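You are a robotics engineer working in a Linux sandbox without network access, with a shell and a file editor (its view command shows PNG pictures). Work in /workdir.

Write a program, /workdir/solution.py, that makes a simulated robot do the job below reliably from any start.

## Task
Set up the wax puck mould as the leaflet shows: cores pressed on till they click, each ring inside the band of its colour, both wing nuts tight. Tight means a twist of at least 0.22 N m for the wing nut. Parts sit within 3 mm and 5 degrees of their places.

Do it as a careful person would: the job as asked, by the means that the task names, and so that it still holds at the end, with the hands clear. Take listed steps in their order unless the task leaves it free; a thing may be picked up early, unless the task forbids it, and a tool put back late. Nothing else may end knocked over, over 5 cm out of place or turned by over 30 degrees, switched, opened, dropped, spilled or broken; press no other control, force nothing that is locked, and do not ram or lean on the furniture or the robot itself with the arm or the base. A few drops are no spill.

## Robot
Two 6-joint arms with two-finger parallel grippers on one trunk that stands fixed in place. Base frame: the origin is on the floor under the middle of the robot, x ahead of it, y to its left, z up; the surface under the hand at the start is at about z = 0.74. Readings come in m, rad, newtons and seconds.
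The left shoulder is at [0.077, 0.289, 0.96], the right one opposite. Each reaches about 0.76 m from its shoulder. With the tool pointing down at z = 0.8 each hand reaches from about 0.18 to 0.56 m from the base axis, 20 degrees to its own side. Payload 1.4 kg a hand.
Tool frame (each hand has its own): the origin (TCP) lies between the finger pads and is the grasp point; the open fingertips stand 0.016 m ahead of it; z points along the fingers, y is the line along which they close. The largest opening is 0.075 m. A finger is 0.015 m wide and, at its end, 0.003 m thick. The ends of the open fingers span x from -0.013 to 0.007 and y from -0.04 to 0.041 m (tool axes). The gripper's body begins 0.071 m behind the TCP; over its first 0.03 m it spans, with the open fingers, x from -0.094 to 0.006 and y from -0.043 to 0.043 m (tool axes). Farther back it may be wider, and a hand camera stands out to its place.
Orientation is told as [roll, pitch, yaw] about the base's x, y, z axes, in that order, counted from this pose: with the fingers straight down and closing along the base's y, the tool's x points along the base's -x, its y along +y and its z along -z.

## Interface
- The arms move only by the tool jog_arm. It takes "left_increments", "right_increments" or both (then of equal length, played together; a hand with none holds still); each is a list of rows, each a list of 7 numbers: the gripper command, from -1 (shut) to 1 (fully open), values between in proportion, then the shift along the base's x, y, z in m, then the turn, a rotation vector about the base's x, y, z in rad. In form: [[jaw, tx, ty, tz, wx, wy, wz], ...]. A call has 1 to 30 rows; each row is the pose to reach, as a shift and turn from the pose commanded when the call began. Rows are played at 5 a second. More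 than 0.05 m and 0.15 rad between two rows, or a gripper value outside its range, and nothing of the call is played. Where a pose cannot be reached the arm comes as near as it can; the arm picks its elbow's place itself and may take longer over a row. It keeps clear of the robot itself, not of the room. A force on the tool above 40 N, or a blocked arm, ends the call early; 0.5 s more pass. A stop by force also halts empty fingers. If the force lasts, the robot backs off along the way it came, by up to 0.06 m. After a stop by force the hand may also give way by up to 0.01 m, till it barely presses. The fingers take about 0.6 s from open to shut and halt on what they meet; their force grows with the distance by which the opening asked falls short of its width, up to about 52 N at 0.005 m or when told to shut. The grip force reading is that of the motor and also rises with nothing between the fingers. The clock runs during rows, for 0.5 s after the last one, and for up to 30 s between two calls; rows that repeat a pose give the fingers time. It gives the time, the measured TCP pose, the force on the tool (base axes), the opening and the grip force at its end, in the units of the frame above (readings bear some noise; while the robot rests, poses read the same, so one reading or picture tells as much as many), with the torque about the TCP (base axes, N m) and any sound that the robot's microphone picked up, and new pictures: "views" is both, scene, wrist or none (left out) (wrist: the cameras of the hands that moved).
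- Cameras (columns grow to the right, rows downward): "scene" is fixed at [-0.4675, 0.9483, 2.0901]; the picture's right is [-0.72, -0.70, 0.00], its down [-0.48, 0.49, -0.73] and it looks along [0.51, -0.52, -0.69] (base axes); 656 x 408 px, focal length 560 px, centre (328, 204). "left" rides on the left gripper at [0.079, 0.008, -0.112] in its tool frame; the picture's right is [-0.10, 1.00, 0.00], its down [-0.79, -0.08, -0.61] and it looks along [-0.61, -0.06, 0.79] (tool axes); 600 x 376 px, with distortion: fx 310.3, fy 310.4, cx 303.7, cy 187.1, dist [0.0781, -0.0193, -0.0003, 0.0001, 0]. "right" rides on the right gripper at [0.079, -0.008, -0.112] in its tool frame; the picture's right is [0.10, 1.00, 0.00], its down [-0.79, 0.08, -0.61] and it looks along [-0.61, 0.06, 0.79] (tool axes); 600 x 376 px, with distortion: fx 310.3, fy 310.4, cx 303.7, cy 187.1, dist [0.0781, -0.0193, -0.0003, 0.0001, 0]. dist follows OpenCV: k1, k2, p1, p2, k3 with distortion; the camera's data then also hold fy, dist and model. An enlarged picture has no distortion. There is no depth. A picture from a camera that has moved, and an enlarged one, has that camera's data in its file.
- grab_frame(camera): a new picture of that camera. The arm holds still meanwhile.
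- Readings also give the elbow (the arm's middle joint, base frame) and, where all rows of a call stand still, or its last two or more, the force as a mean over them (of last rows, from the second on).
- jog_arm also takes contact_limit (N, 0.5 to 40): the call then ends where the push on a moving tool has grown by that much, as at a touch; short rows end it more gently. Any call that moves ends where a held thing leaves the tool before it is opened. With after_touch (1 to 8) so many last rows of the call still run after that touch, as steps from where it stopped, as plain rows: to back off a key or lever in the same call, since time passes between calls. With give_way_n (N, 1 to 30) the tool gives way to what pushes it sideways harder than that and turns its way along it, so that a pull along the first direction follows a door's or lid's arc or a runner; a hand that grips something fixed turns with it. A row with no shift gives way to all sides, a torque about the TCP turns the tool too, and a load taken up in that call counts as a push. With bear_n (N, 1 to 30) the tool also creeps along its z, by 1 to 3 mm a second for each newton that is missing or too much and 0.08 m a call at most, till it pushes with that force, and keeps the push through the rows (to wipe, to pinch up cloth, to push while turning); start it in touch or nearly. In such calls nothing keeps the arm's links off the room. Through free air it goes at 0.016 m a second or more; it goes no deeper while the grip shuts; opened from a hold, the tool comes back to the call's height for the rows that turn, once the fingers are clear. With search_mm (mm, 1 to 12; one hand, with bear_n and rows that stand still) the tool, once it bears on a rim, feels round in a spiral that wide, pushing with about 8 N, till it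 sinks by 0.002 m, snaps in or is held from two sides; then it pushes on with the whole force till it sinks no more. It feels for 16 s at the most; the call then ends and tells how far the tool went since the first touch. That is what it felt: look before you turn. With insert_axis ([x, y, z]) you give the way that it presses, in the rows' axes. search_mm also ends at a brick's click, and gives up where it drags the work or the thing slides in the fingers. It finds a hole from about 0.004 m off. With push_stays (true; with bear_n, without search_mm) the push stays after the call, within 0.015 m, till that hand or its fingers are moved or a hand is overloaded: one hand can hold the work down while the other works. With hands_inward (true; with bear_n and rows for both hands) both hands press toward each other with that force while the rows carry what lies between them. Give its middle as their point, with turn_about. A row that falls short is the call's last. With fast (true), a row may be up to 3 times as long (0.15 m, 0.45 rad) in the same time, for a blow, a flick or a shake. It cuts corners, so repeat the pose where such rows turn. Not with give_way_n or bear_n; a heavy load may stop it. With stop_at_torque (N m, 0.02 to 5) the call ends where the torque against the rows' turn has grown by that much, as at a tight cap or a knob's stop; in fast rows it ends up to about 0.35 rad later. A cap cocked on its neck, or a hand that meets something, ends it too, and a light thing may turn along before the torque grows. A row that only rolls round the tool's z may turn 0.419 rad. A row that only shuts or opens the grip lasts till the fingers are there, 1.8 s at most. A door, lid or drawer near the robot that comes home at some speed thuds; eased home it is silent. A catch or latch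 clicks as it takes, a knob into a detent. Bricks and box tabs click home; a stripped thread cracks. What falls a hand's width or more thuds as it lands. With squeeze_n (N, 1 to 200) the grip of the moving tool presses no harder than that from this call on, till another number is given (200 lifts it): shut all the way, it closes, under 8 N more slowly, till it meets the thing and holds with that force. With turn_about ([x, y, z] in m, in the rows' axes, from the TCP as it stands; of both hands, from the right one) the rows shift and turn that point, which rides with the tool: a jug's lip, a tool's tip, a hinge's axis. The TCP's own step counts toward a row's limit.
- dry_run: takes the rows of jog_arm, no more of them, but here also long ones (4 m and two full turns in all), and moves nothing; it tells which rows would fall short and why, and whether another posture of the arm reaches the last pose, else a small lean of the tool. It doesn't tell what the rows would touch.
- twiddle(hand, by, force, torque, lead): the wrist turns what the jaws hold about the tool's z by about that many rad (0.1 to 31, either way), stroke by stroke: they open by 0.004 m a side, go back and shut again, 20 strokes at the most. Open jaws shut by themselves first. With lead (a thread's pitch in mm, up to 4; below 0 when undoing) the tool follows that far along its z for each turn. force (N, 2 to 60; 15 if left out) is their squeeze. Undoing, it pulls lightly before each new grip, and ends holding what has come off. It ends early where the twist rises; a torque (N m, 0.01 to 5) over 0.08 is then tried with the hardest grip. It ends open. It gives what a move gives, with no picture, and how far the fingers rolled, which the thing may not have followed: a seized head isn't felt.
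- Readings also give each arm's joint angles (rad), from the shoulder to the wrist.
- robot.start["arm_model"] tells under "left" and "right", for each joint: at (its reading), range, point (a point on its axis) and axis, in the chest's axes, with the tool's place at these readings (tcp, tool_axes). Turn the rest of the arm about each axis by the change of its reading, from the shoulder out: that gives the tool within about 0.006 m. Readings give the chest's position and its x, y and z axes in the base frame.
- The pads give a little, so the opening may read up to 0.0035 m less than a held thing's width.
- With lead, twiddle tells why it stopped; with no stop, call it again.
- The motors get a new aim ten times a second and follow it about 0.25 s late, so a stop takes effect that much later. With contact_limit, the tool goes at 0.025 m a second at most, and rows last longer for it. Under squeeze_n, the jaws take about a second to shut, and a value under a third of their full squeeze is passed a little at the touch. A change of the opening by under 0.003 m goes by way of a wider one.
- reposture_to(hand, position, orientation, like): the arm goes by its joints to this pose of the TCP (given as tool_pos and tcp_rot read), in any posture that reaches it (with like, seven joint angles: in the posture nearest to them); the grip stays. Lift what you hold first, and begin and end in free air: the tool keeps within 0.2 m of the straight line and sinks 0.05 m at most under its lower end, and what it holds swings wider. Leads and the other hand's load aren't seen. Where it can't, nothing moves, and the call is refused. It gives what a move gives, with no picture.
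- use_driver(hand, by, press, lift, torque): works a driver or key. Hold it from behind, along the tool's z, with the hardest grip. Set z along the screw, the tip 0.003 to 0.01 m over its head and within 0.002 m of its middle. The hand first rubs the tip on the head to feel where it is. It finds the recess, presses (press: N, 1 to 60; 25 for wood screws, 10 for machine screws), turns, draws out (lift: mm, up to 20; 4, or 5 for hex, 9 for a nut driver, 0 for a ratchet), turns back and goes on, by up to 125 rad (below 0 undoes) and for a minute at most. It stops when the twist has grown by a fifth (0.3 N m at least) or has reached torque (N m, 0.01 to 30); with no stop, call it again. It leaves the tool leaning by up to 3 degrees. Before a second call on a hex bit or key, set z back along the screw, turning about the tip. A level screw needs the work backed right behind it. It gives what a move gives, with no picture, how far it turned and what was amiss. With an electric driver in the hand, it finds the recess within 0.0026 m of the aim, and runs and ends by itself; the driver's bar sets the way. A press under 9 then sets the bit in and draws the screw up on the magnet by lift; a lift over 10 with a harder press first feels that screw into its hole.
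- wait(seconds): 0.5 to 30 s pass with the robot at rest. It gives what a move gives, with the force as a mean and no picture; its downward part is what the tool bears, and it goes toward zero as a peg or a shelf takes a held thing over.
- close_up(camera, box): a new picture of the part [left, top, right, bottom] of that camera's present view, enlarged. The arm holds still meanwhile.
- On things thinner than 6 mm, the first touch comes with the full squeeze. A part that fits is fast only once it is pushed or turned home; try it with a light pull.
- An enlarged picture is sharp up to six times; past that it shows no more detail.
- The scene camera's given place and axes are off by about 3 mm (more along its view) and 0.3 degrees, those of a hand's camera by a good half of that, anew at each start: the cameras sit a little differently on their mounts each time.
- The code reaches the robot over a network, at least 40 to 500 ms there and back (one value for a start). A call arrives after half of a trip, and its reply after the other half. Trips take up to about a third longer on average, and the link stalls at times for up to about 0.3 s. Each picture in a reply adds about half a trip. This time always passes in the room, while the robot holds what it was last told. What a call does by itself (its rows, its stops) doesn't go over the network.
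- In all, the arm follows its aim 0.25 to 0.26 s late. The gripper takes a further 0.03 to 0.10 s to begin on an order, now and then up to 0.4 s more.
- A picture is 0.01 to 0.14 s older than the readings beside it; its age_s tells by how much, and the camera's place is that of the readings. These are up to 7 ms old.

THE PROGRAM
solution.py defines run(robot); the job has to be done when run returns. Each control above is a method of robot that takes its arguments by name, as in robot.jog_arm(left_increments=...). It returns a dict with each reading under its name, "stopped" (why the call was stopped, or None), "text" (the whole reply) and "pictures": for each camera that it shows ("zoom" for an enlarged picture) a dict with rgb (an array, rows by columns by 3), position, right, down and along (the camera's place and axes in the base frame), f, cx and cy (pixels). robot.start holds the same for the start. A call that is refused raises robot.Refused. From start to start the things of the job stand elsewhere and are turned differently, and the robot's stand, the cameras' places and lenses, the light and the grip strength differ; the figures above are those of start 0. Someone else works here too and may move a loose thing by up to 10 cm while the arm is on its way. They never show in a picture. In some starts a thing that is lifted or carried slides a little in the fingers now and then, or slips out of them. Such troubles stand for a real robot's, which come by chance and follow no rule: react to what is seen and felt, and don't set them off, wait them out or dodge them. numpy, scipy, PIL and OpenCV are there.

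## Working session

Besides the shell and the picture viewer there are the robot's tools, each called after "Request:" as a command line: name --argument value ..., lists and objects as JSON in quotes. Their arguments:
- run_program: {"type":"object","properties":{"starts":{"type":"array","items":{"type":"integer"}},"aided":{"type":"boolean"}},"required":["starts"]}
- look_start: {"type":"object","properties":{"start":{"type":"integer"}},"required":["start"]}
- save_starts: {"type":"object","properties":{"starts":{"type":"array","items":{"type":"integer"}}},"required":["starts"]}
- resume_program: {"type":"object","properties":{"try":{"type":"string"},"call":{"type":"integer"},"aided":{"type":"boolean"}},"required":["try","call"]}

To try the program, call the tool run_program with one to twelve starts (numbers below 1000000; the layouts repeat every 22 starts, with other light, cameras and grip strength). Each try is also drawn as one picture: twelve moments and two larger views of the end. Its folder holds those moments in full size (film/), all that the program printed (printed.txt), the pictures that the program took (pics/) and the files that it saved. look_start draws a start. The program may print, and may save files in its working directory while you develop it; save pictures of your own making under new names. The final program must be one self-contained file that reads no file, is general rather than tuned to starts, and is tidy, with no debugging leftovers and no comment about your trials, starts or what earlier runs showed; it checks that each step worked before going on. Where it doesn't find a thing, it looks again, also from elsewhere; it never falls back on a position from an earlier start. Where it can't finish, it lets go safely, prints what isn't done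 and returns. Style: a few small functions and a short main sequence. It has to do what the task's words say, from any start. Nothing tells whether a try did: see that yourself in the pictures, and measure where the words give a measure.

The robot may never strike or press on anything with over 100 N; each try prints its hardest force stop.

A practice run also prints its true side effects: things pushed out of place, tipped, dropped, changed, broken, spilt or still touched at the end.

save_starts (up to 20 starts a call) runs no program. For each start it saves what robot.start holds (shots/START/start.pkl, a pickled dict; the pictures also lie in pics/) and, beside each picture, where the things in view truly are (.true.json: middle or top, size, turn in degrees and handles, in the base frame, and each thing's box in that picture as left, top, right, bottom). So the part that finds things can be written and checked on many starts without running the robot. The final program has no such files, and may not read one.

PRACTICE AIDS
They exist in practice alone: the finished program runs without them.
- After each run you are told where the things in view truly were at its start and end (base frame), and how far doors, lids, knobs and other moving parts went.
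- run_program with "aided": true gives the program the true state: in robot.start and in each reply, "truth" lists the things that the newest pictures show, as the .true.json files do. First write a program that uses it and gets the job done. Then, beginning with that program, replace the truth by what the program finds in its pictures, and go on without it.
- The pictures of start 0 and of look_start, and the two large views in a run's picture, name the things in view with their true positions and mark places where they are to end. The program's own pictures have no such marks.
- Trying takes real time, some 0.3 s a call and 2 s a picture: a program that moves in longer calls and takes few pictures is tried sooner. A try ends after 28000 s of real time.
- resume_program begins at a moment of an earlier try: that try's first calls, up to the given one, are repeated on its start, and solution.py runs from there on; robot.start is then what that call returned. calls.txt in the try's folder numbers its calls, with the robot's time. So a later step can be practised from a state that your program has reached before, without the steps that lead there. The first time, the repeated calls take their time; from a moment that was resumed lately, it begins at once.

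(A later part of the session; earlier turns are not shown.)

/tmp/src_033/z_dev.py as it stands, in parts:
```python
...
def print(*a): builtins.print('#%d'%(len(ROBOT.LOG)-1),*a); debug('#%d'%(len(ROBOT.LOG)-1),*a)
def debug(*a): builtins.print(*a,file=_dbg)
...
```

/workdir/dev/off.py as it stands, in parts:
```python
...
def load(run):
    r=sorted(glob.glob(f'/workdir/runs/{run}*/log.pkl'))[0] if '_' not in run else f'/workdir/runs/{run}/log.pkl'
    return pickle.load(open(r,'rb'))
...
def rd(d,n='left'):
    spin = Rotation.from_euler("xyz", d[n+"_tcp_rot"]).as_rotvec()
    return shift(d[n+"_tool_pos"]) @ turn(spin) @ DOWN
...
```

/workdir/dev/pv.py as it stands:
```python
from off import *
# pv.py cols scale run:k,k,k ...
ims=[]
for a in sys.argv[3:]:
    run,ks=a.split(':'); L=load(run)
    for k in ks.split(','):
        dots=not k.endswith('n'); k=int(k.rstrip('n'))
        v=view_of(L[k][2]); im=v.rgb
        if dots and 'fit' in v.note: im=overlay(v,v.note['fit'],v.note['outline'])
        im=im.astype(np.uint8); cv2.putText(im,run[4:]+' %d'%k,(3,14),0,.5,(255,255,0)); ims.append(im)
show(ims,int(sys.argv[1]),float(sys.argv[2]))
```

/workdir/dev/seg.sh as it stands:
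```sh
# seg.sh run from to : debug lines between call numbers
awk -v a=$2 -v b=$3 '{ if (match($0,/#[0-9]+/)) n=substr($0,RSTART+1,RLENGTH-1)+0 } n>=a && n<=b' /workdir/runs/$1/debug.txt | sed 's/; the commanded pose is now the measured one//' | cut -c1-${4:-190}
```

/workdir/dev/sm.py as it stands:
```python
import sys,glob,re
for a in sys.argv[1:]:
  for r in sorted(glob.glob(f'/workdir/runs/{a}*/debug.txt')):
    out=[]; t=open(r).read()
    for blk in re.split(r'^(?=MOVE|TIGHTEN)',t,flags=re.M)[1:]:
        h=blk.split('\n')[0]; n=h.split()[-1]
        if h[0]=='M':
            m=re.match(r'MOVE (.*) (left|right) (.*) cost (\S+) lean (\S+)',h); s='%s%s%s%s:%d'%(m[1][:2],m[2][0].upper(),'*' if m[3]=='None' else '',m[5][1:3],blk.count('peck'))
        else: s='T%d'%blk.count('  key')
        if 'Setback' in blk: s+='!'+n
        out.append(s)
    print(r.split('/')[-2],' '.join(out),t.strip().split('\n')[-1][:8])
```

Request:
run_program --starts '[4,7,13,32,33,42,36,55]' --aided true

```text
start 4: the program ran to its end; ended at 582 s after 257 calls; force stops 0; side effects: none; picture: runs/035_start4/film.png
truly, at the start (base frame, m): mould base middle [0.486, -0.201, 0.773], turned -83.0 degrees; stamp disc middle [0.293, 0.189, 0.762], turned -62.0 degrees; mould ring middle [0.645, -0.058, 0.755], turned 35.0 degrees; stamp disc middle [0.324, 0.131, 0.762], turned -62.0 degrees; mould ring middle [0.611, 0.189, 0.755], turned -127.0 degrees; stamp disc middle [0.355, 0.073, 0.762], turned -62.0 degrees; mould ring middle [0.51, 0.047, 0.755], turned -52.0 degrees; stamp disc middle [0.386, 0.015, 0.762], turned -62.0 degrees; mould ring middle [0.328, -0.093, 0.755], turned -45.0 degrees; clamp plate middle [0.596, -0.513, 0.756], turned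 -8.0 degrees; thick washer middle [0.281, -0.581, 0.742], turned 112.0 degrees; thick washer middle [0.494, -0.37, 0.742], turned 121.0 degrees; mould core middle [0.664, -0.186, 0.76], turned 91.0 degrees; mould core middle [0.278, -0.472, 0.76], turned -14.0 degrees; mould core middle [0.363, -0.574, 0.76], turned -98.0 degrees; wing nut middle [0.356, -0.191, 0.75], turned 93.0 degrees
truly, at the end (base frame, m): mould base middle [0.486, -0.201, 0.773], turned -83.0 degrees; stamp disc middle [0.293, 0.189, 0.762], turned -62.0 degrees; mould ring middle [0.645, -0.058, 0.755], turned 35.0 degrees; stamp disc middle [0.324, 0.131, 0.762], turned -62.0 degrees; mould ring middle [0.611, 0.189, 0.755], turned -127.0 degrees; stamp disc middle [0.355, 0.073, 0.762], turned -62.0 degrees; mould ring middle [0.51, 0.047, 0.755], turned -52.0 degrees; stamp disc middle [0.386, 0.015, 0.762], turned -62.0 degrees; mould ring middle [0.328, -0.093, 0.755], turned -45.0 degrees; clamp plate middle [0.596, -0.513, 0.756], turned -8.0 degrees; thick washer middle [0.281, -0.581, 0.742], turned 112.0 degrees; thick washer middle [0.494, -0.37, 0.742], turned 121.0 degrees; mould core middle [0.664, -0.186, 0.76], turned 91.0 degrees; mould core middle [0.278, -0.472, 0.76], turned -14.0 degrees; mould core middle [0.243, -0.446, 0.76], turned -116.0 degrees; mould core middle [0.363, -0.574, 0.76], turned -98.0 degrees
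#130 Setback: stopped in row 30 (right hand): the held thing left the tool; the commanded pose is now the measured one
#174 Setback: stopped in row 11 (right hand): the held thing left the tool; the commanded pose is now the measured one
#227 Setback: stopped in row 3 (right hand): the arm was blocked (hand on something outside); the commanded pose is now the measured one
#257 recovered

start 7: the program ran to its end; ended at 462 s after 177 calls; force stops 0; side effects: none; picture: runs/035_start7/film.png
truly, at the start (base frame, m): mould base middle [0.38, -0.09, 0.773], turned -175.0 degrees; stamp disc middle [0.485, 0.306, 0.762], turned -98.0 degrees; mould ring middle [0.625, 0.171, 0.755], turned -155.0 degrees; stamp disc middle [0.476, 0.241, 0.762], turned -98.0 degrees; mould ring middle [0.584, 0.053, 0.755], turned -135.0 degrees; stamp disc middle [0.467, 0.176, 0.762], turned -98.0 degrees; mould ring middle [0.26, 0.15, 0.755], turned -171.0 degrees; stamp disc middle [0.459, 0.11, 0.762], turned -98.0 degrees; mould ring middle [0.364, 0.118, 0.755], turned -37.0 degrees; clamp plate middle [0.562, -0.324, 0.756], turned -161.0 degrees; thick washer middle [0.579, -0.126, 0.742], turned -110.0 degrees; thick washer middle [0.324, -0.266, 0.742], turned -85.0 degrees; mould core middle [0.534, -0.019, 0.76], turned 39.0 degrees; mould core middle [0.553, -0.063, 0.76], turned 0.0 degrees; mould core middle [0.639, -0.14, 0.76], turned 34.0 degrees; mould core middle [0.382, -0.297, 0.76], turned -78.0 degrees
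truly, at the end (base frame, m): mould base middle [0.38, -0.09, 0.773], turned -175.0 degrees; stamp disc middle [0.485, 0.306, 0.762], turned -98.0 degrees; mould ring middle [0.625, 0.171, 0.755], turned -155.0 degrees; stamp disc middle [0.476, 0.241, 0.762], turned -98.0 degrees; mould ring middle [0.584, 0.053, 0.755], turned -135.0 degrees; stamp disc middle [0.467, 0.176, 0.762], turned -98.0 degrees; stamp disc middle [0.459, 0.11, 0.762], turned -98.0 degrees; mould ring middle [0.364, 0.118, 0.755], turned -37.0 degrees; clamp plate middle [0.563, -0.325, 0.756], turned -160.0 degrees; thick washer middle [0.579, -0.126, 0.742], turned -110.0 degrees; thick washer middle [0.324, -0.266, 0.742], turned -85.0 degrees; mould core middle [0.534, -0.019, 0.76], turned 39.0 degrees; mould core middle [0.553, -0.063, 0.76], turned 0.0 degrees; mould core middle [0.639, -0.14, 0.76], turned 34.0 degrees; mould core middle [0.382, -0.297, 0.76], turned -78.0 degrees; wing nut middle [0.39, -0.496, 0.75], turned -30.0 degrees
#111 Setback: the wing nut is not where it was
#177 recovered

start 13: the program ran to its end; ended at 411 s after 201 calls; force stops 0; side effects: none; picture: runs/035_start13/film.png
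truly, at the start (base frame, m): mould base middle [0.494, -0.034, 0.773], turned -87.0 degrees; stamp disc middle [0.435, 0.358, 0.762], turned -94.0 degrees; mould ring middle [0.524, 0.346, 0.755], turned -165.0 degrees; stamp disc middle [0.431, 0.292, 0.762], turned -94.0 degrees; mould ring middle [0.653, 0.366, 0.755], turned 90.0 degrees; stamp disc middle [0.427, 0.227, 0.762], turned -94.0 degrees; mould ring middle [0.624, 0.256, 0.755], turned -146.0 degrees; stamp disc middle [0.423, 0.161, 0.762], turned -94.0 degrees; mould ring middle [0.397, 0.48, 0.755], turned 145.0 degrees; clamp plate middle [0.566, -0.305, 0.756], turned 90.0 degrees; thick washer middle [0.619, -0.05, 0.742], turned 65.0 degrees; thick washer middle [0.296, -0.253, 0.742], turned -46.0 degrees; mould core middle [0.419, -0.452, 0.76], turned 175.0 degrees; mould core middle [0.405, -0.302, 0.76], turned -43.0 degrees; mould core middle [0.518, -0.505, 0.76], turned 108.0 degrees; mould core middle [0.424, -0.373, 0.76], turned 20.0 degrees
truly, at the end (base frame, m): mould base middle [0.494, -0.034, 0.773], turned -87.0 degrees; stamp disc middle [0.435, 0.358, 0.762], turned -94.0 degrees; mould ring middle [0.524, 0.346, 0.755], turned -165.0 degrees; stamp disc middle [0.431, 0.292, 0.762], turned -94.0 degrees; mould ring middle [0.653, 0.366, 0.755], turned 90.0 degrees; stamp disc middle [0.427, 0.227, 0.762], turned -94.0 degrees; mould ring middle [0.624, 0.256, 0.755], turned -146.0 degrees; stamp disc middle [0.423, 0.161, 0.762], turned -94.0 degrees; mould ring middle [0.397, 0.48, 0.755], turned 145.0 degrees; clamp plate middle [0.566, -0.305, 0.756], turned 90.0 degrees; thick washer middle [0.619, -0.05, 0.742], turned 65.0 degrees; mould core middle [0.419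, -0.452, 0.76], turned 175.0 degrees; mould core middle [0.421, -0.308, 0.747], turned 41.0 degrees; mould core middle [0.518, -0.505, 0.76], turned 108.0 degrees; mould core middle [0.432, -0.395, 0.747], turned 20.0 degrees; wing nut middle [0.394, -0.226, 0.75], turned -139.0 degrees
#126 Setback: the wing nut is not where it was
#153 Setback: a part or its place is out of reach
#201 recovered

start 32: the program ran to its end; ended at 1493 s after 739 calls; force stops 0; side effects: none; picture: runs/035_start32/film.png
truly, at the start (base frame, m): mould base middle [0.434, -0.129, 0.773], turned 172.0 degrees; stamp disc middle [0.409, 0.235, 0.762], turned -111.0 degrees; mould ring middle [0.446, 0.375, 0.755], turned -153.0 degrees; stamp disc middle [0.385, 0.174, 0.762], turned -111.0 degrees; mould ring middle [0.524, 0.272, 0.755], turned 14.0 degrees; stamp disc middle [0.361, 0.112, 0.762], turned -111.0 degrees; mould ring middle [0.669, -0.086, 0.755], turned -30.0 degrees; stamp disc middle [0.337, 0.051, 0.762], turned -111.0 degrees; mould ring middle [0.653, 0.176, 0.755], turned 108.0 degrees; clamp plate middle [0.602, -0.348, 0.756], turned -90.0 degrees; thick washer middle [0.595, -0.076, 0.742], turned -129.0 degrees; thick washer middle [0.341, -0.308, 0.742], turned -68.0 degrees; mould core middle [0.587, -0.131, 0.76], turned -7.0 degrees; mould core middle [0.381, -0.278, 0.76], turned -155.0 degrees; mould core middle [0.565, -0.536, 0.76], turned -124.0 degrees; mould core middle [0.412, -0.401, 0.76], turned 24.0 degrees
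truly, at the end (base frame, m): mould base middle [0.434, -0.129, 0.773], turned 172.0 degrees; stamp disc middle [0.399, -0.084, 0.758], turned 106.0 degrees; mould ring middle [0.387, -0.162, 0.769], turned 141.0 degrees; stamp disc middle [0.48, -0.095, 0.758], turned -134.0 degrees; mould ring middle [0.398, -0.084, 0.769], turned -44.0 degrees; stamp disc middle [0.469, -0.175, 0.758], turned -152.0 degrees; mould ring middle [0.468, -0.175, 0.769], turned -60.0 degrees; stamp disc middle [0.387, -0.163, 0.758], turned -159.0 degrees; mould ring middle [0.48, -0.095, 0.769], turned 75.0 degrees; clamp plate middle [0.433, -0.13, 0.801], turned -8.0 degrees; thick washer middle [0.338, -0.115, 0.792], turned 114.0 degrees; mould core middle [0.48, -0.095, 0.783], turned -3.0 degrees; mould core middle [0.388, -0.163, 0.783], turned -130.0 degrees; mould core middle [0.469, -0.175, 0.783], turned -81.0 degrees; mould core middle [0.399, -0.084, 0.783], turned 73.0 degrees; wing nut middle [0.531, -0.143, 0.805], turned 19.0 degrees
#739 The mould is set up.

start 33: the program ran to its end; ended at 1615 s after 820 calls; force stops 0; side effects: none; picture: runs/035_start33/film.png
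truly, at the start (base frame, m): mould base middle [0.653, -0.055, 0.773], turned 97.0 degrees; stamp disc middle [0.52, 0.322, 0.762], turned -94.0 degrees; mould ring middle [0.384, 0.223, 0.755], turned -82.0 degrees; stamp disc middle [0.515, 0.257, 0.762], turned -94.0 degrees; mould ring middle [0.327, -0.026, 0.755], turned -67.0 degrees; stamp disc middle [0.51, 0.191, 0.762], turned -94.0 degrees; mould ring middle [0.708, 0.216, 0.755], turned -20.0 degrees; stamp disc middle [0.505, 0.125, 0.762], turned -94.0 degrees; mould ring middle [0.385, 0.403, 0.755], turned 80.0 degrees; clamp plate middle [0.672, -0.334, 0.756], turned -103.0 degrees; thick washer middle [0.409, -0.245, 0.742], turned 142.0 degrees; thick washer middle [0.521, -0.015, 0.742], turned -23.0 degrees; mould core middle [0.322, -0.311, 0.76], turned 97.0 degrees; mould core middle [0.504, 0.06, 0.76], turned 4.0 degrees; mould core middle [0.441, -0.044, 0.76], turned -148.0 degrees; mould core middle [0.4, -0.062, 0.76], turned 121.0 degrees
truly, at the end (base frame, m): mould base middle [0.653, -0.055, 0.773], turned 97.0 degrees; stamp disc middle [0.608, -0.019, 0.758], turned -116.0 degrees; mould ring middle [0.697, -0.091, 0.769], turned -149.0 degrees; stamp disc middle [0.618, -0.101, 0.758], turned -176.0 degrees; mould ring middle [0.618, -0.101, 0.769], turned -94.0 degrees; stamp disc middle [0.687, -0.01, 0.758], turned -114.0 degrees; mould ring middle [0.687, -0.01, 0.769], turned -7.0 degrees; stamp disc middle [0.697, -0.091, 0.758], turned -141.0 degrees; mould ring middle [0.608, -0.019, 0.769], turned 35.0 degrees; clamp plate middle [0.652, -0.056, 0.801], turned -83.0 degrees; thick washer middle [0.666, -0.153, 0.792], turned 113.0 degrees; thick washer middle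 [0.642, 0.042, 0.792], turned -56.0 degrees; mould core middle [0.619, -0.101, 0.783], turned 167.0 degrees; mould core middle [0.698, -0.091, 0.783], turned -47.0 degrees; mould core middle [0.608, -0.019, 0.783], turned -156.0 degrees; mould core middle [0.688, -0.009, 0.783], turned 112.0 degrees
#820 The mould is set up.

start 42: the program ran to its end; ended at 1645 s after 810 calls; force stops 0; side effects: none; picture: runs/035_start42/film.png
truly, at the start (base frame, m): mould base middle [0.429, -0.114, 0.773], turned 7.0 degrees; stamp disc middle [0.443, 0.272, 0.762], turned -88.0 degrees; mould ring middle [0.23, 0.003, 0.755], turned 82.0 degrees; stamp disc middle [0.445, 0.206, 0.762], turned -88.0 degrees; mould ring middle [0.647, 0.259, 0.755], turned 101.0 degrees; stamp disc middle [0.447, 0.14, 0.762], turned -88.0 degrees; mould ring middle [0.546, 0.294, 0.755], turned -143.0 degrees; stamp disc middle [0.449, 0.074, 0.762], turned -88.0 degrees; mould ring middle [0.577, 0.09, 0.755], turned 30.0 degrees; clamp plate middle [0.635, -0.343, 0.756], turned -86.0 degrees; thick washer middle [0.549, 0.015, 0.742], turned -33.0 degrees; thick washer middle [0.469, -0.4, 0.742], turned -40.0 degrees; mould core middle [0.462, -0.317, 0.76], turned 27.0 degrees; mould core middle [0.495, -0.439, 0.76], turned 1.0 degrees; mould core middle [0.349, -0.376, 0.76], turned -91.0 degrees; mould core middle [0.522, -0.395, 0.76], turned 49.0 degrees
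truly, at the end (base frame, m): mould base middle [0.429, -0.114, 0.773], turned 7.0 degrees; stamp disc middle [0.464, -0.068, 0.758], turned -71.0 degrees; mould ring middle [0.392, -0.159, 0.769], turned 33.0 degrees; stamp disc middle [0.383, -0.079, 0.758], turned -21.0 degrees; stamp disc middle [0.393, -0.159, 0.758], turned -93.0 degrees; mould ring middle [0.383, -0.078, 0.769], turned 167.0 degrees; stamp disc middle [0.474, -0.148, 0.758], turned -118.0 degrees; mould ring middle [0.464, -0.068, 0.769], turned 6.0 degrees; clamp plate middle [0.428, -0.114, 0.801], turned 7.0 degrees; thick washer middle [0.332, -0.126, 0.792], turned 101.0 degrees; thick washer middle [0.527, -0.101, 0.792], turned -80.0 degrees; mould core middle [0.393, -0.159, 0.783], turned 53.0 degrees; mould core middle [0.465, -0.069, 0.783], turned 49.0 degrees; mould core middle [0.383, -0.079, 0.783], turned -38.0 degrees; mould core middle [0.475, -0.148, 0.783], turned 102.0 degrees; wing nut middle [0.526, -0.101, 0.805], turned 18.0 degrees
#464 Setback: the wing nut is not in the hand
#511 Setback: the wing nut is not in the hand
#810 The mould is set up.

start 36: the program ran to its end; ended at 1436 s after 757 calls; force stops 0; side effects: none; picture: runs/035_start36/film.png
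truly, at the start (base frame, m): mould base middle [0.506, 0.05, 0.773], turned -99.0 degrees; stamp disc middle [0.406, 0.452, 0.762], turned -99.0 degrees; mould ring middle [0.65, 0.479, 0.755], turned 47.0 degrees; stamp disc middle [0.397, 0.387, 0.762], turned -99.0 degrees; mould ring middle [0.542, 0.595, 0.755], turned -18.0 degrees; stamp disc middle [0.387, 0.322, 0.762], turned -99.0 degrees; mould ring middle [0.527, 0.263, 0.755], turned -111.0 degrees; stamp disc middle [0.377, 0.256, 0.762], turned -99.0 degrees; mould ring middle [0.67, 0.061, 0.755], turned -19.0 degrees; clamp plate middle [0.589, -0.268, 0.756], turned -86.0 degrees; thick washer middle [0.343, 0.053, 0.742], turned 116.0 degrees; thick washer middle [0.441, -0.185, 0.742], turned 140.0 degrees; mould core middle [0.566, -0.107, 0.76], turned 51.0 degrees; mould core middle [0.395, -0.132, 0.76], turned 105.0 degrees; mould core middle [0.473, -0.119, 0.76], turned 129.0 degrees; mould core middle [0.388, -0.019, 0.76], turned 96.0 degrees
truly, at the end (base frame, m): mould base middle [0.506, 0.05, 0.773], turned -99.0 degrees; stamp disc middle [0.551, 0.084, 0.758], turned -148.0 degrees; mould ring middle [0.537, 0.003, 0.769], turned -8.0 degrees; stamp disc middle [0.538, 0.003, 0.758], turned 174.0 degrees; mould ring middle [0.551, 0.083, 0.769], turned -73.0 degrees; stamp disc middle [0.459, 0.016, 0.758], turned 162.0 degrees; mould ring middle [0.458, 0.016, 0.769], turned -153.0 degrees; stamp disc middle [0.472, 0.097, 0.758], turned -177.0 degrees; mould ring middle [0.472, 0.097, 0.769], turned -31.0 degrees; clamp plate middle [0.505, 0.049, 0.801], turned -100.0 degrees; thick washer middle [0.522, 0.147, 0.792], turned -2.0 degrees; thick washer middle [0.49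, -0.047, 0.792], turned -2.0 degrees; mould core middle [0.538, 0.003, 0.783], turned 60.0 degrees; mould core middle [0.552, 0.084, 0.783], turned 131.0 degrees; mould core middle [0.459, 0.016, 0.783], turned 144.0 degrees; mould core middle [0.473, 0.097, 0.783], turned 66.0 degrees
#112 Setback: stopped in row 10 (left hand): the held thing left the tool; the commanded pose is now the measured one
#368 Setback: no loose teal ring is in sight
#757 The mould is set up.

start 55: the program ran to its end; ended at 2604 s after 1316 calls; force stops 0; side effects: none; picture: runs/035_start55/film.png
truly, at the start (base frame, m): mould base middle [0.653, -0.055, 0.773], turned 97.0 degrees; stamp disc middle [0.52, 0.322, 0.762], turned -94.0 degrees; mould ring middle [0.384, 0.223, 0.755], turned -82.0 degrees; stamp disc middle [0.515, 0.257, 0.762], turned -94.0 degrees; mould ring middle [0.327, -0.026, 0.755], turned -67.0 degrees; stamp disc middle [0.51, 0.191, 0.762], turned -94.0 degrees; mould ring middle [0.708, 0.216, 0.755], turned -20.0 degrees; stamp disc middle [0.505, 0.125, 0.762], turned -94.0 degrees; mould ring middle [0.385, 0.403, 0.755], turned 80.0 degrees; clamp plate middle [0.672, -0.334, 0.756], turned -103.0 degrees; thick washer middle [0.409, -0.245, 0.742], turned 142.0 degrees; thick washer middle [0.521, -0.015, 0.742], turned -23.0 degrees; mould core middle [0.322, -0.311, 0.76], turned 97.0 degrees; mould core middle [0.504, 0.06, 0.76], turned 4.0 degrees; mould core middle [0.441, -0.044, 0.76], turned -148.0 degrees; mould core middle [0.4, -0.062, 0.76], turned 121.0 degrees
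truly, at the end (base frame, m): mould base middle [0.653, -0.055, 0.773], turned 97.0 degrees; stamp disc middle [0.608, -0.019, 0.758], turned -61.0 degrees; mould ring middle [0.697, -0.091, 0.769], turned -152.0 degrees; stamp disc middle [0.618, -0.101, 0.758], turned -174.0 degrees; mould ring middle [0.619, -0.101, 0.769], turned -96.0 degrees; stamp disc middle [0.698, -0.091, 0.758], turned -152.0 degrees; mould ring middle [0.687, -0.009, 0.769], turned -5.0 degrees; stamp disc middle [0.687, -0.009, 0.758], turned -80.0 degrees; mould ring middle [0.608, -0.019, 0.769], turned 34.0 degrees; clamp plate middle [0.653, -0.056, 0.801], turned -83.0 degrees; thick washer middle [0.666, -0.152, 0.792], turned 98.0 degrees; thick washer middle [0.641, 0.041, 0.792], turned -57.0 degrees; mould core middle [0.619, -0.101, 0.784], turned 166.0 degrees; mould core middle [0.688, -0.01, 0.783], turned -41.0 degrees; mould core middle [0.609, -0.02, 0.783], turned -149.0 degrees; mould core middle [0.698, -0.091, 0.783], turned 94.0 degrees
#155 Setback: stopped in row 7 (left hand): the held thing left the tool; the commanded pose is now the measured one
#475 Setback: stopped in row 13 (left hand): the held thing left the tool; the commanded pose is now the measured one
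#756 Setback: a wing nut does not get tight
#940 Setback: a wing nut does not get tight
#1119 Setback: a wing nut does not get tight
#1316 The mould is set up.
```

```bash
cd /workdir/dev; python3 sm.py 035; cat > tw.sh <<'E'
cd /workdir/runs; for r in $1*; do echo == $r; grep -E "TIGHTEN|turned|key" $r/debug.txt | awk '/TIGHTEN/{if(s)print s; s=$0; on=1; next} !on{next} /key/{k=" |K"$4" h"$NF; n=0; next} /turned/{ if($4>.11||n>0){ if(n==0) s=s k; s=s" "$3":"$4; n++} } END{print s}' | sed 's/0\././g' | cut -c1-${2:-600}; done
E
for s in 32 33 36 42 55; do sh tw.sh 035_start$s; done; sh seg.sh 035_start42 445 560 200; sh seg.sh 035_start55 455 760 200 | grep -v -E "see wing|turned" 
```

```text
035_start13 wiR*.9:0!#124 wiR*.7:0 cpu 182 
035_start32 waR*.5:0 diR.5:1 diL.0:1 diR.2:4 diR.0:1 coR.4:1 coR.4:2 coR.0:1 coR.0:1 orL.6:3 orL.4:3 teR.7:1 teL.2:9 clR.4:1 waR.3:3 waR.0:2 wiR.0:1 wiR.2:3 T13 T13 T1 cpu 71 3
035_start33 diR.9:3 diR.9:1 diL.9:2 diL.7:3 coR.9:1 coR.8:1 coR.5:1 coR.7:1 orR.9:5 orL.7:2 teL.9:6 teR.6:1 clR.7:1 waL.7:1 waR.7:1 wiL.8:1 wiR.7:1 T21 T15 T3 cpu 83 3
035_start36 diL.4:3 diL.3:3 diL.0:0!#102 diL.2:2 diL.0:1 coR.5:2 coL.4:2 coR.3:4 coL.1:1 orL.7:2 orL.6:5 teL.2:5!#339 teL.4:1 clR.5:1 waR.2:1 waL.2:2 wiL.7:1 wiR.2:8 T13 T13 T1 cpu 118 
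035_start4 wiR*.2:0!#113 wiR*.5:0!#158 wiR*.9:0!#204 cpu 301 
035_start42 diL.4:3 diL.4:2 diR.4:1 diL.0:3 coR.1:1 coR.1:3 coR.0:1 coR.0:1 orR.0:10 orL.4:3 teL.6:2 teL.2:3 clR.4:1 waL.4:1 waR.2:1 wiR.7:0!#439 wiR.7:0!#492 wiR.7:6 wiR.0:1 T13 T13 T1 cpu 96 3
035_start55 diR.9:4 diR.9:2 diL.9:2 diL.7:0!#141 diL.7:2 coR.9:1 coR.9:3 coR.5:1 coR.7:1 orR.9:2 orL.7:2 teL.9:4 teR.6:6 clR.7:1 waL.7:0!#449 waL.8:0 waR.7:1 wiL.8:1 wiR.7:1 T24!#592 T24!#783 T24!#967 T1 T19 T1 cpu 248 
035_start7 wiR*.5:0!#109 wiR*.9:0 wiR*.9:0 wiR*.7:0 cpu 161 
== 035_start32
TIGHTEN (.098, 0) right #527 |K.0 h-.0 -1.41:.14 -1.43:.35 -1.44:.98
TIGHTEN (-.098, 0) right #623 |K.0 h-.2 -.65:.17 -.67:.43 -.71:.46
TIGHTEN (.098, 0) right #723 |K.0 h-1.4 -1.55:.24 -1.57:.35 -1.61:.38 -1.58:.44 -1.59:.62
== 035_start33
TIGHTEN (.098, 0) left #496 |K.66 h-.4 -.94:.22 -.95:.0 -1.88:.01 |K.44 h-.2 1.71:.19 1.66:.34 1.63:.32 1.58:.33 1.53:.32 1.49:.38 1.44:.26 1.38:.31 1.33:.35 1.27:.24 1.22:.26 1.17:.3 1.13:.28 1.08:.39 1.03:.44 .99:.44 .94:.45 .85:.1 .76:-.01 -1.87:.02 |K.44 h-1.1 -1.81:.41 |K.44 h-1.3 1.38:.21 1.36:.43 1.31:.44 1.27:.48
TIGHTEN (-.098, 0) right #680 |K.61 h-.7 -.99:.31 -.99:.68
TIGHTEN (.098, 0) left #791 |K.44 h-1.1 1.12:.17 1.09:.29 1.08:.59
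== 035_start36
TIGHTEN (.098, 0) left #546 |K.0 h-.7 -.67:.21 -.69:.46
TIGHTEN (-.098, 0) right #644 |K.0 h-1.3 -.6:.22 -.6:.5
TIGHTEN (.098, 0) left #743 |K.04 h-.8 -.87:.23 -.88:.54
== 035_start42
TIGHTEN (.098, 0) right #603 |K.0 h-1.8 -.63:.18 -.66:.31 -.69:.43 -.73:.51
TIGHTEN (-.098, 0) right #701 |K.0 h.3 -.85:.23 -.86:.59
TIGHTEN (.098, 0) right #797 |K.13 h-3.7 -.79:.21 -.8:.46
== 035_start55
TIGHTEN (.098, 0) left #592
TIGHTEN (.098, 0) left #783
TIGHTEN (.098, 0) left #967 |K.66 h-.7 -1.12:.15 -1.18:.04 -1.87:.03
TIGHTEN (.098, 0) left #1146 |K.65 h.1 -1.67:.24 -1.68:.49
TIGHTEN (-.098, 0) right #1159 |K.61 h7.0 -1.87:.13 |K.61 h-.6 -1.01:.22 -1.1:-.0 -1.91:-.0 |K.38 h-1.5 1.7:.24 1.67:.53
TIGHTEN (.098, 0) left #1301 |K.64 h-.7 -1.6:.22 -1.61:.57
  #451 see wing nut 0.83 [-0.6 -0.4  0.5  4.3 -0.1  1.2]
  grasp miss [ 0.328 -0.338  2.836]
  #457 see wing nut 0.82 [ 0.1  0.5 -0.3  4.9  0.5  2.5]
  grasp miss [-0.275 -0.484  2.594]
  #463 see wing nut 0.79 [-0.1  0.5  0.5  4.3 -1.3  1.5]
  grasp miss [ 0.481 -0.764  1.268]
#464 Setback: the wing nut is not in the hand
wing nut [(0.63, [0.676, -0.15, 0.74]), (0.61, [0.369, -0.306, 0.739])]
MOVE wing nut right (0.098, 0) cost 3.2 lean 0.77 [ 0.676 -0.15   0.74 ] #492
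  #494 see wing nut 0.72 [  0.1  -7.6   1.3  -1.4  -4.5 -12.2]
  #500 see wing nut 0.63 [ 0.6  0.9  0.1  0.1 -0.4  2.3]
  grasp miss [ 2.821 -0.609  2.51 ]
  #505 see wing nut 0.72 [-0.6  0.3 -0.5 -8.4  1.2  1.7]
  grasp miss [ 0.775 -0.63   2.107]
  #510 see wing nut 0.71 [ 0.   0.2  0.3 -9.6  2.8  2.6]
  grasp miss [-0.249  0.082 -2.511]
#511 Setback: the wing nut is not in the hand
wing nut [(0.63, [0.37, -0.308, 0.737]), (0.54, [0.676, -0.16, 0.74])]
MOVE wing nut right (0.098, 0) cost 5.1 lean 0.77 [ 0.676 -0.16   0.74 ] #539
  #541 see wing nut 0.79 [-0.2  3.1  0.9  4.4  1.9  4.4]
  #545 see wing nut 0.70 [  0.2   0.3  -0.4 -11.4  -1.1   1.7]
  grasp miss [ 0.06   0.682 -1.053]
  #547 see wing nut 0.66 [ -0.1  -0.4   3.6   7.5 -22.7   0.6]
  #550 see wing nut 0.63 [-1.3 -0.4  0.6  1.7 13.1  3. ]
  #551 see mould 0.67 [-0.7  2.6  0.6 -1.  -1.   3. ]
  #552 see stud 0.73 [ 0.5  0.5 -0.   0.1 -0.4  0. ]
  #552 see stud 0.88 [ 0.5 -0.1  0.2  0.  -0.1  0. ]
  peck 0 [0. 0. 0.] [ 1.7  0.5 -0.4]
  #555 see wing nut 0.56 [  0.2  -0.2   0.3 -15.6 -17.5  -8.1]
  #556 see mould 0.53 [-0.5  0.1 -0.7 -0.5 -0.7  1. ]
  peck 1 [0. 0. 0.] [ 2.1 -0.3  0.7]
  peck 2 [0. 0. 0.] [ 2.8 -0.3  0.8]
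  peck 3 [0.5 0.4 0. ] [ 0.8 -0.4  0.6]
  #560 see wing nut 0.55 [ 1.3  0.3 -0.6 -4.9 -8.4  4.2]
  #459 see washer 0.91 [-0.5 -1.2  0.4 -0.   1.6 -0. ]
  grasp miss [ 3.957 -1.816  1.856]
  #463 see washer 0.90 [-0.2 -0.  -0.7 -0.   2.5 -0.2]
  grasp miss [3.065 0.409 0.445]
  #466 see washer 0.90 [ 0.1  0.2  0.1 -0.2  2.  -0.1]
  grasp miss [ 4.475 -0.412  1.438]
  #468 see washer 0.88 [ 0.4 -0.6  0.9 -5.9 -1.2  0. ]
  #471 see washer 0.82 [-0.3 -0.3 -0.1  1.1  1.2 -0. ]
  #472 see mould 0.69 [ 0.8 -1.8 -0.6  2.2 -6.  -7.1]
  #473 see stud 0.45 [-1.8  2.6 -0.2 -0.   0.   0. ]
  #475 stopped: stopped in row 13 (left hand): the held thing left the tool
#475 Setback: stopped in row 13 (left hand): the held thing left the tool
washer [(0.57, [0.409, -0.251, 0.738]), (0.33, [0.644, 0.043, 0.789], 0.0)]
wing nut [(0.69, [0.485, -0.223, 0.737]), (0.62, [0.467, -0.318, 0.739])]
MOVE washer left (0.098, 0) cost 4.9 lean 0.84 [0.644 0.043 0.789] #503
  #505 see washer 0.76 [ 0.7 -2.8  2.1  5.1 -0.2 -0. ]
  #506 see mould 0.74 [-0.8  4.6  0.3  3.   0.3  0.1]
  #507 see washer 0.77 [-0.  -0.  -0.4  4.1  0.3  0. ]
  seated [ 0.861 -2.088  0.191] 0.001
MOVE washer right (-0.098, 0) cost 1.5 lean 0.70 [ 0.409 -0.251  0.738] #507
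  #510 see washer 0.76 [ 1.8  2.   1.1 -6.8  3.9  0.4]
  #515 see washer 0.87 [-0.8  0.7 -0.5 -5.6  5.7 -0.1]
  grasp miss [ 2.68  -0.095  1.728]
  #519 see washer 0.86 [-0.1 -0.1  0.2 -6.   5.1 -0.1]
  grasp miss [3.716 0.241 1.739]
  #522 see washer 0.89 [ 0.  -0.4 -0.  -6.   5.4 -0.2]
  grasp miss [4.61  0.785 1.444]
  #524 see washer 0.83 [ 0.6  0.2  0.4  1.8 -2.9  0. ]
  #527 see washer 0.75 [ 0.4 -0.2  0.1  0.   0.2  0. ]
  #528 see mould 0.58 [ 1.1 -1.8  0.1 -5.7 -1.4  2. ]
  #529 see stud 0.48 [-2.7  0.1 -0.1 -0.  -0.   0. ]
  peck 0 [0. 0. 0.] [ -0.6   1.1 -14.1]
  pressed [ 0.376  1.05  -0.855 -1.153  2.413  3.36 ]
  #536 see mould 0.61 [-0.6  1.4  0.6 -0.1 -2.8 -0.6]
  #537 see washer 0.72 [ 0.7  2.   0.2 -0.  -2.4  0. ]
  seated [ 0.44  -1.549 -0.408] 0.0
MOVE wing nut left (0.098, 0) cost 3.8 lean 0.84 [ 0.485 -0.223  0.737] #537
  grasp miss [ 0.149  0.591 -0.092]
  #551 see mould 0.51 [ 0.2 -0.5 -0.5  5.5  4.9 -2.4]
  #552 see stud 0.78 [ 1.9  1.   0.1  0.3 -0.3 -0. ]
  #552 see stud 0.66 [-0.5 -0.  -0.1  0.1  0.  -0. ]
  peck 0 [0. 0. 0.] [ 2.5 -0.3 -5.3]
  pressed [ 1.173 -2.202 -1.441 -7.549 -6.913  1.203]
  #560 see mould 0.67 [-0.8  0.2  0.5  0.3 -0.4 -1.4]
  seated [-0.119 -1.612 -0.397] 0.035
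MOVE wing nut right (-0.098, 0) cost 2.1 lean 0.77 [ 0.467 -0.318  0.739] #561
  grasp miss [ 2.122  0.869 -0.382]
  grasp miss [-0.963 -0.83  -3.508]
  grasp miss [-0.34  -0.362  1.388]
  #582 see mould 0.65 [ 1.2 -0.6 -0.6 -4.1 -4.1  5.3]
  #583 see stud 0.70 [ 1.2  0.5  0.2 -0.1 -0.1 -0. ]
  #583 see stud 0.86 [-0.6  0.5  0.   0.  -0.   0. ]
  peck 0 [0. 0. 0.] [-0.5  0.  -4.8]
  pressed [ 0.009  0.043 -0.549 -6.98  -5.705  7.077]
  #591 see mould 0.61 [-0.7  0.2  0.1 -2.1 -0.3 -2.8]
  seated [ 0.816 -0.752 -0.336] 0.013
TIGHTEN (0.098, 0) left #592
  #595 see mould 0.70 [-0.3  1.  -1.   7.6  4.8  0.4]
  key -0.44 tilt 0.66 [0.5 0.3 0.2] height 7.2
  key 1.78 tilt 0.49 [ 0.  -0.2  3.6] height 7.0
  #606 stopped: stopped in row 2 (left hand): the held thing left the tool
  #607 stopped: stopped in row 14 (left hand): the held thing left the tool
  key 1.78 tilt 0.45 [-2.2  0.6  3.8] height 7.0
  key 1.78 tilt 0.53 [-1.   1.  -1.6] height 6.5
  #622 stopped: stopped in row 18 (left hand): the held thing left the tool
  key 1.78 tilt 0.45 [0.4 0.3 4.4] height 5.6
  key 1.79 tilt 0.45 [0.2 0.4 1.4] height 4.4
  key 1.78 tilt 0.45 [ 0.4 -0.2  1. ] height 4.5
  #643 stopped: stopped in row 2 (left hand): the held thing left the tool
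  #644 stopped: stopped in row 2 (left hand): the held thing left the tool
  #645 stopped: stopped in row 30 (left hand): the held thing left the tool
  key 1.78 tilt 0.45 [-2.3  1.1  0.8] height 3.6
  key 1.79 tilt 0.53 [0.3 1.8 3.4] height 3.7
  key 1.78 tilt 0.45 [1.  1.2 2.6] height 2.6
  key 1.79 tilt 0.45 [-0.8  0.2  4.8] height 1.7
  key 1.79 tilt 0.45 [0.6 0.  0.4] height 1.2
  key 1.78 tilt 0.44 [-1.  -0.5  0.9] height 0.6
  key 1.77 tilt 0.44 [-4.6  4.1 14.8] height 0.8
  key -0.91 tilt 0.66 [-0.2 -3.5  3. ] height -0.6
  #700 stopped: stopped in row 11 (left hand): the torque grew by the amount asked
  key 1.75 tilt 0.44 [-1.8  1.3 17.8] height -0.2
  key -0.91 tilt 0.67 [ 0.4  0.4 -0.5] height 0.4
  key 1.77 tilt 0.45 [-3.   1.  17.3] height 0.5
  key -0.92 tilt 0.66 [-0.9  0.  -5.1] height -0.0
  #725 stopped: stopped in row 2 (left hand): the held thing left the tool
  key 1.77 tilt 0.45 [-2.6  1.2 18. ] height 0.5
  key -0.91 tilt 0.66 [-1.9  0.5 -4.4] height 0.3
  key 1.77 tilt 0.45 [-2.9  2.8 17.1] height 0.3
  key -0.91 tilt 0.66 [-0.6  1.4 -5.6] height -0.3
  key 1.77 tilt 0.45 [-2.1  2.  17.7] height 0.2
#756 Setback: a wing nut does not get tight
```

```bash
cd /workdir/dev; cat > t7.py <<'E'
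from off import *
L=load('035_start33')
for k in list(range(625,680))+list(range(783,791)):
    n,kw,d=L[k]
    if n!='jog_arm': continue
    h='left' if 'left_increments' in kw else 'right'; T=rd(d,h)
    if 'stop_at_torque' in kw or 'squeeze_n' in kw: print(k,d[h+'_finger_gap'],d[h+'_grip_force'],d[h+'_wrist_force'],d[h+'_torque'],round(-T[:3,2]@d[h+'_torque'],2),np.array(d[h+'_joint angles'][5:]),T[:3,3]*1000)
E
python3 t7.py; python3 pv.py 4 .75 035_start55:$(python3 -c "
import pickle
L=pickle.load(open('/workdir/runs/035_start55/log.pkl','rb')); print(','.join(str(k) for k in range(680,735) if 'pics' in L[k][2]))")
```

```text
625 0.0213 26.8 [-4.1, 1.7, 0.8] [-0.11, 0.11, 0.31] 0.34 [1.5  1.61] [636.7  50.8 811. ]
626 0.0207 49.9 [-0.6, -0.3, -1.2] [-0.14, 0.07, 0.14] 0.2 [1.5  1.61] [636.9  50.9 811.3]
627 0.0207 49.6 [1.3, 0.1, -1.2] [-0.06, 0.43, 0.24] 0.33 [1.5  1.58] [636.8  50.9 811.3]
628 0.0208 50.2 [4.4, -1.1, 1.1] [0.12, 0.74, 0.27] 0.35 [1.49 1.53] [637.4  51.3 812.2]
629 0.0214 50.8 [5.0, -1.6, -0.9] [0.05, 0.57, 0.27] 0.34 [1.49 1.49] [637.3  51.5 811.8]
630 0.0215 50.7 [3.5, -2.4, 2.4] [0.04, 0.64, 0.31] 0.39 [1.5  1.44] [637.7  51.7 812.1]
631 0.0215 50.5 [1.8, -0.5, -1.4] [0.12, 0.42, 0.27] 0.28 [1.5  1.39] [637.9  52.1 811.5]
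632 0.0211 50.7 [1.3, -1.7, -0.7] [-0.04, 0.29, 0.27] 0.32 [1.5  1.33] [638.3  52.3 811.9]
633 0.0211 49.7 [-0.1, 0.3, -1.4] [-0.11, 0.19, 0.3] 0.35 [1.5  1.28] [638.6  52.4 811.8]
634 0.0212 49.8 [1.0, 0.0, 0.3] [0.0, 0.17, 0.24] 0.24 [1.5  1.23] [639.4  52.7 812.1]
635 0.0207 48.6 [5.9, -1.3, 0.4] [0.18, 0.4, 0.31] 0.27 [1.5  1.17] [639.6  52.4 813.1]
636 0.0206 48.3 [1.2, -0.8, 0.4] [-0.04, 0.18, 0.29] 0.31 [1.5  1.13] [640.   52.8 812.6]
637 0.0206 48.4 [0.4, -1.5, 1.5] [-0.08, 0.13, 0.25] 0.28 [1.5  1.08] [640.4  52.8 812.8]
638 0.0206 47.6 [-3.7, 2.1, -1.2] [-0.43, -0.16, 0.25] 0.38 [1.49 1.04] [640.4  52.9 812. ]
639 0.0206 48.6 [-1.0, 1.0, -2.4] [-0.55, -0.2, 0.24] 0.42 [1.49 0.99] [640.8  52.8 812.7]
640 0.0206 47.9 [-3.3, 2.9, -1.4] [-0.71, -0.34, 0.19] 0.42 [1.49 0.95] [641.   52.8 812.4]
641 0.0206 47.7 [-1.7, 0.0, -0.9] [-0.49, -0.21, 0.29] 0.43 [1.49 0.9 ] [641.4  52.7 812.5]
642 0.0194 41.9 [-2.2, 1.7, -3.0] [-0.53, -0.38, -0.12] 0.08 [1.49 0.82] [642.7  52.4 813.9]
643 0.0 38.4 [-2.0, 0.7, 0.3] [-0.03, -0.03, -0.03] -0.02 [1.5  0.74] [646.4  50.4 823.2]
644 0.0 37.2 [-0.1, 0.5, 1.1] [0.01, 0.0, 0.03] 0.02 [ 1.59 -1.77] [643.3  49.1 817.7]
645 0.0277 0.0 [0.4, 0.0, 2.2] [-0.01, 0.0, 0.06] 0.06 [ 1.59 -1.78] [650.3  44.3 825.4]
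650 0.018 0.1 [0.4, -0.2, 0.2] [-0.01, 0.02, -0.01] -0.0 [1.49 1.83] [636.   49.3 816.9]
651 0.0173 0.1 [2.8, -1.7, 2.9] [0.01, 0.02, 0.03] 0.03 [ 1.57 -1.43] [645.4  48.  823.4]
652 0.0173 0.0 [-1.6, 0.0, 1.8] [0.0, -0.04, -0.02] -0.03 [ 1.56 -1.78] [645.6  45.7 822.8]
657 0.0174 0.0 [-0.2, 0.6, 0.3] [-0.01, 0.03, 0.05] 0.06 [1.49 1.82] [635.6  49.4 816.9]
658 0.0194 9.7 [-3.3, 2.4, 0.0] [-0.09, -0.04, 0.18] 0.19 [ 1.57 -1.4 ] [634.5  50.9 810.2]
659 0.0212 28.9 [2.1, -1.2, 1.7] [-0.19, -0.01, 0.37] 0.4 [ 1.57 -1.72] [637.3  54.9 812.4]
664 0.0181 0.0 [-0.7, 0.4, 0.9] [0.01, 0.01, 0.0] -0.0 [1.49 1.83] [636.6  50.  817.9]
665 0.0181 0.0 [2.0, -2.6, 2.5] [0.0, 0.05, 0.04] 0.05 [ 1.57 -1.42] [646.4  48.2 823.3]
666 0.018 0.1 [-3.8, 1.4, 0.5] [-0.01, -0.02, 0.04] 0.04 [ 1.56 -1.78] [646.8  46.4 823. ]
672 0.0182 2.3 [-2.0, 0.5, 0.5] [-0.06, 0.01, 0.04] 0.06 [1.5  1.83] [636.4  46.4 815.1]
673 0.0201 18.0 [0.9, -0.7, -0.4] [-0.17, -0.05, 0.05] 0.11 [1.49 1.38] [636.6  50.9 814.7]
674 0.0201 19.2 [-2.9, 0.4, -0.2] [-0.18, -0.03, 0.15] 0.2 [1.49 1.34] [636.4  50.9 813.8]
675 0.0197 48.9 [-0.4, 0.5, -0.3] [-0.3, -0.11, 0.16] 0.24 [1.49 1.34] [636.4  50.7 814. ]
676 0.0197 49.1 [0.1, 0.1, -0.8] [-0.46, -0.05, 0.27] 0.42 [1.48 1.31] [636.4  50.5 814.3]
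677 0.0197 49.1 [0.2, -0.2, 1.4] [-0.43, 0.01, 0.28] 0.43 [1.48 1.27] [636.5  50.8 814.1]
678 0.0197 49.3 [2.5, -0.9, 0.5] [-0.35, 0.15, 0.33] 0.48 [1.48 1.23] [636.7  51.  814.9]
679 0.0276 0.1 [-0.8, 0.0, -0.2] [0.0, 0.05, 0.02] 0.03 [1.48 1.17] [636.8  51.4 815.8]
786 0.0177 0.1 [3.8, 0.2, -0.8] [0.05, 0.04, -0.01] -0.04 [1.54 0.04] [ 662.5 -153.9  814.8]
787 0.0186 8.7 [-0.6, -1.4, 0.1] [-0.13, -0.05, 0.28] 0.31 [1.51 0.95] [ 659.5 -155.8  817.2]
788 0.0167 45.6 [-4.0, -0.2, -0.9] [-0.23, -0.22, 0.39] 0.48 [1.51 0.94] [ 658.9 -155.8  816.6]
789 0.0167 45.4 [3.3, 0.4, 0.1] [-0.39, 0.14, 0.59] 0.68 [1.51 0.95] [ 659.5 -156.   817.6]
790 0.0275 0.2 [-1.4, 0.2, -0.1] [0.02, 0.02, 0.04] 0.02 [1.51 1.03] [ 661.  -155.4  817.3]
```

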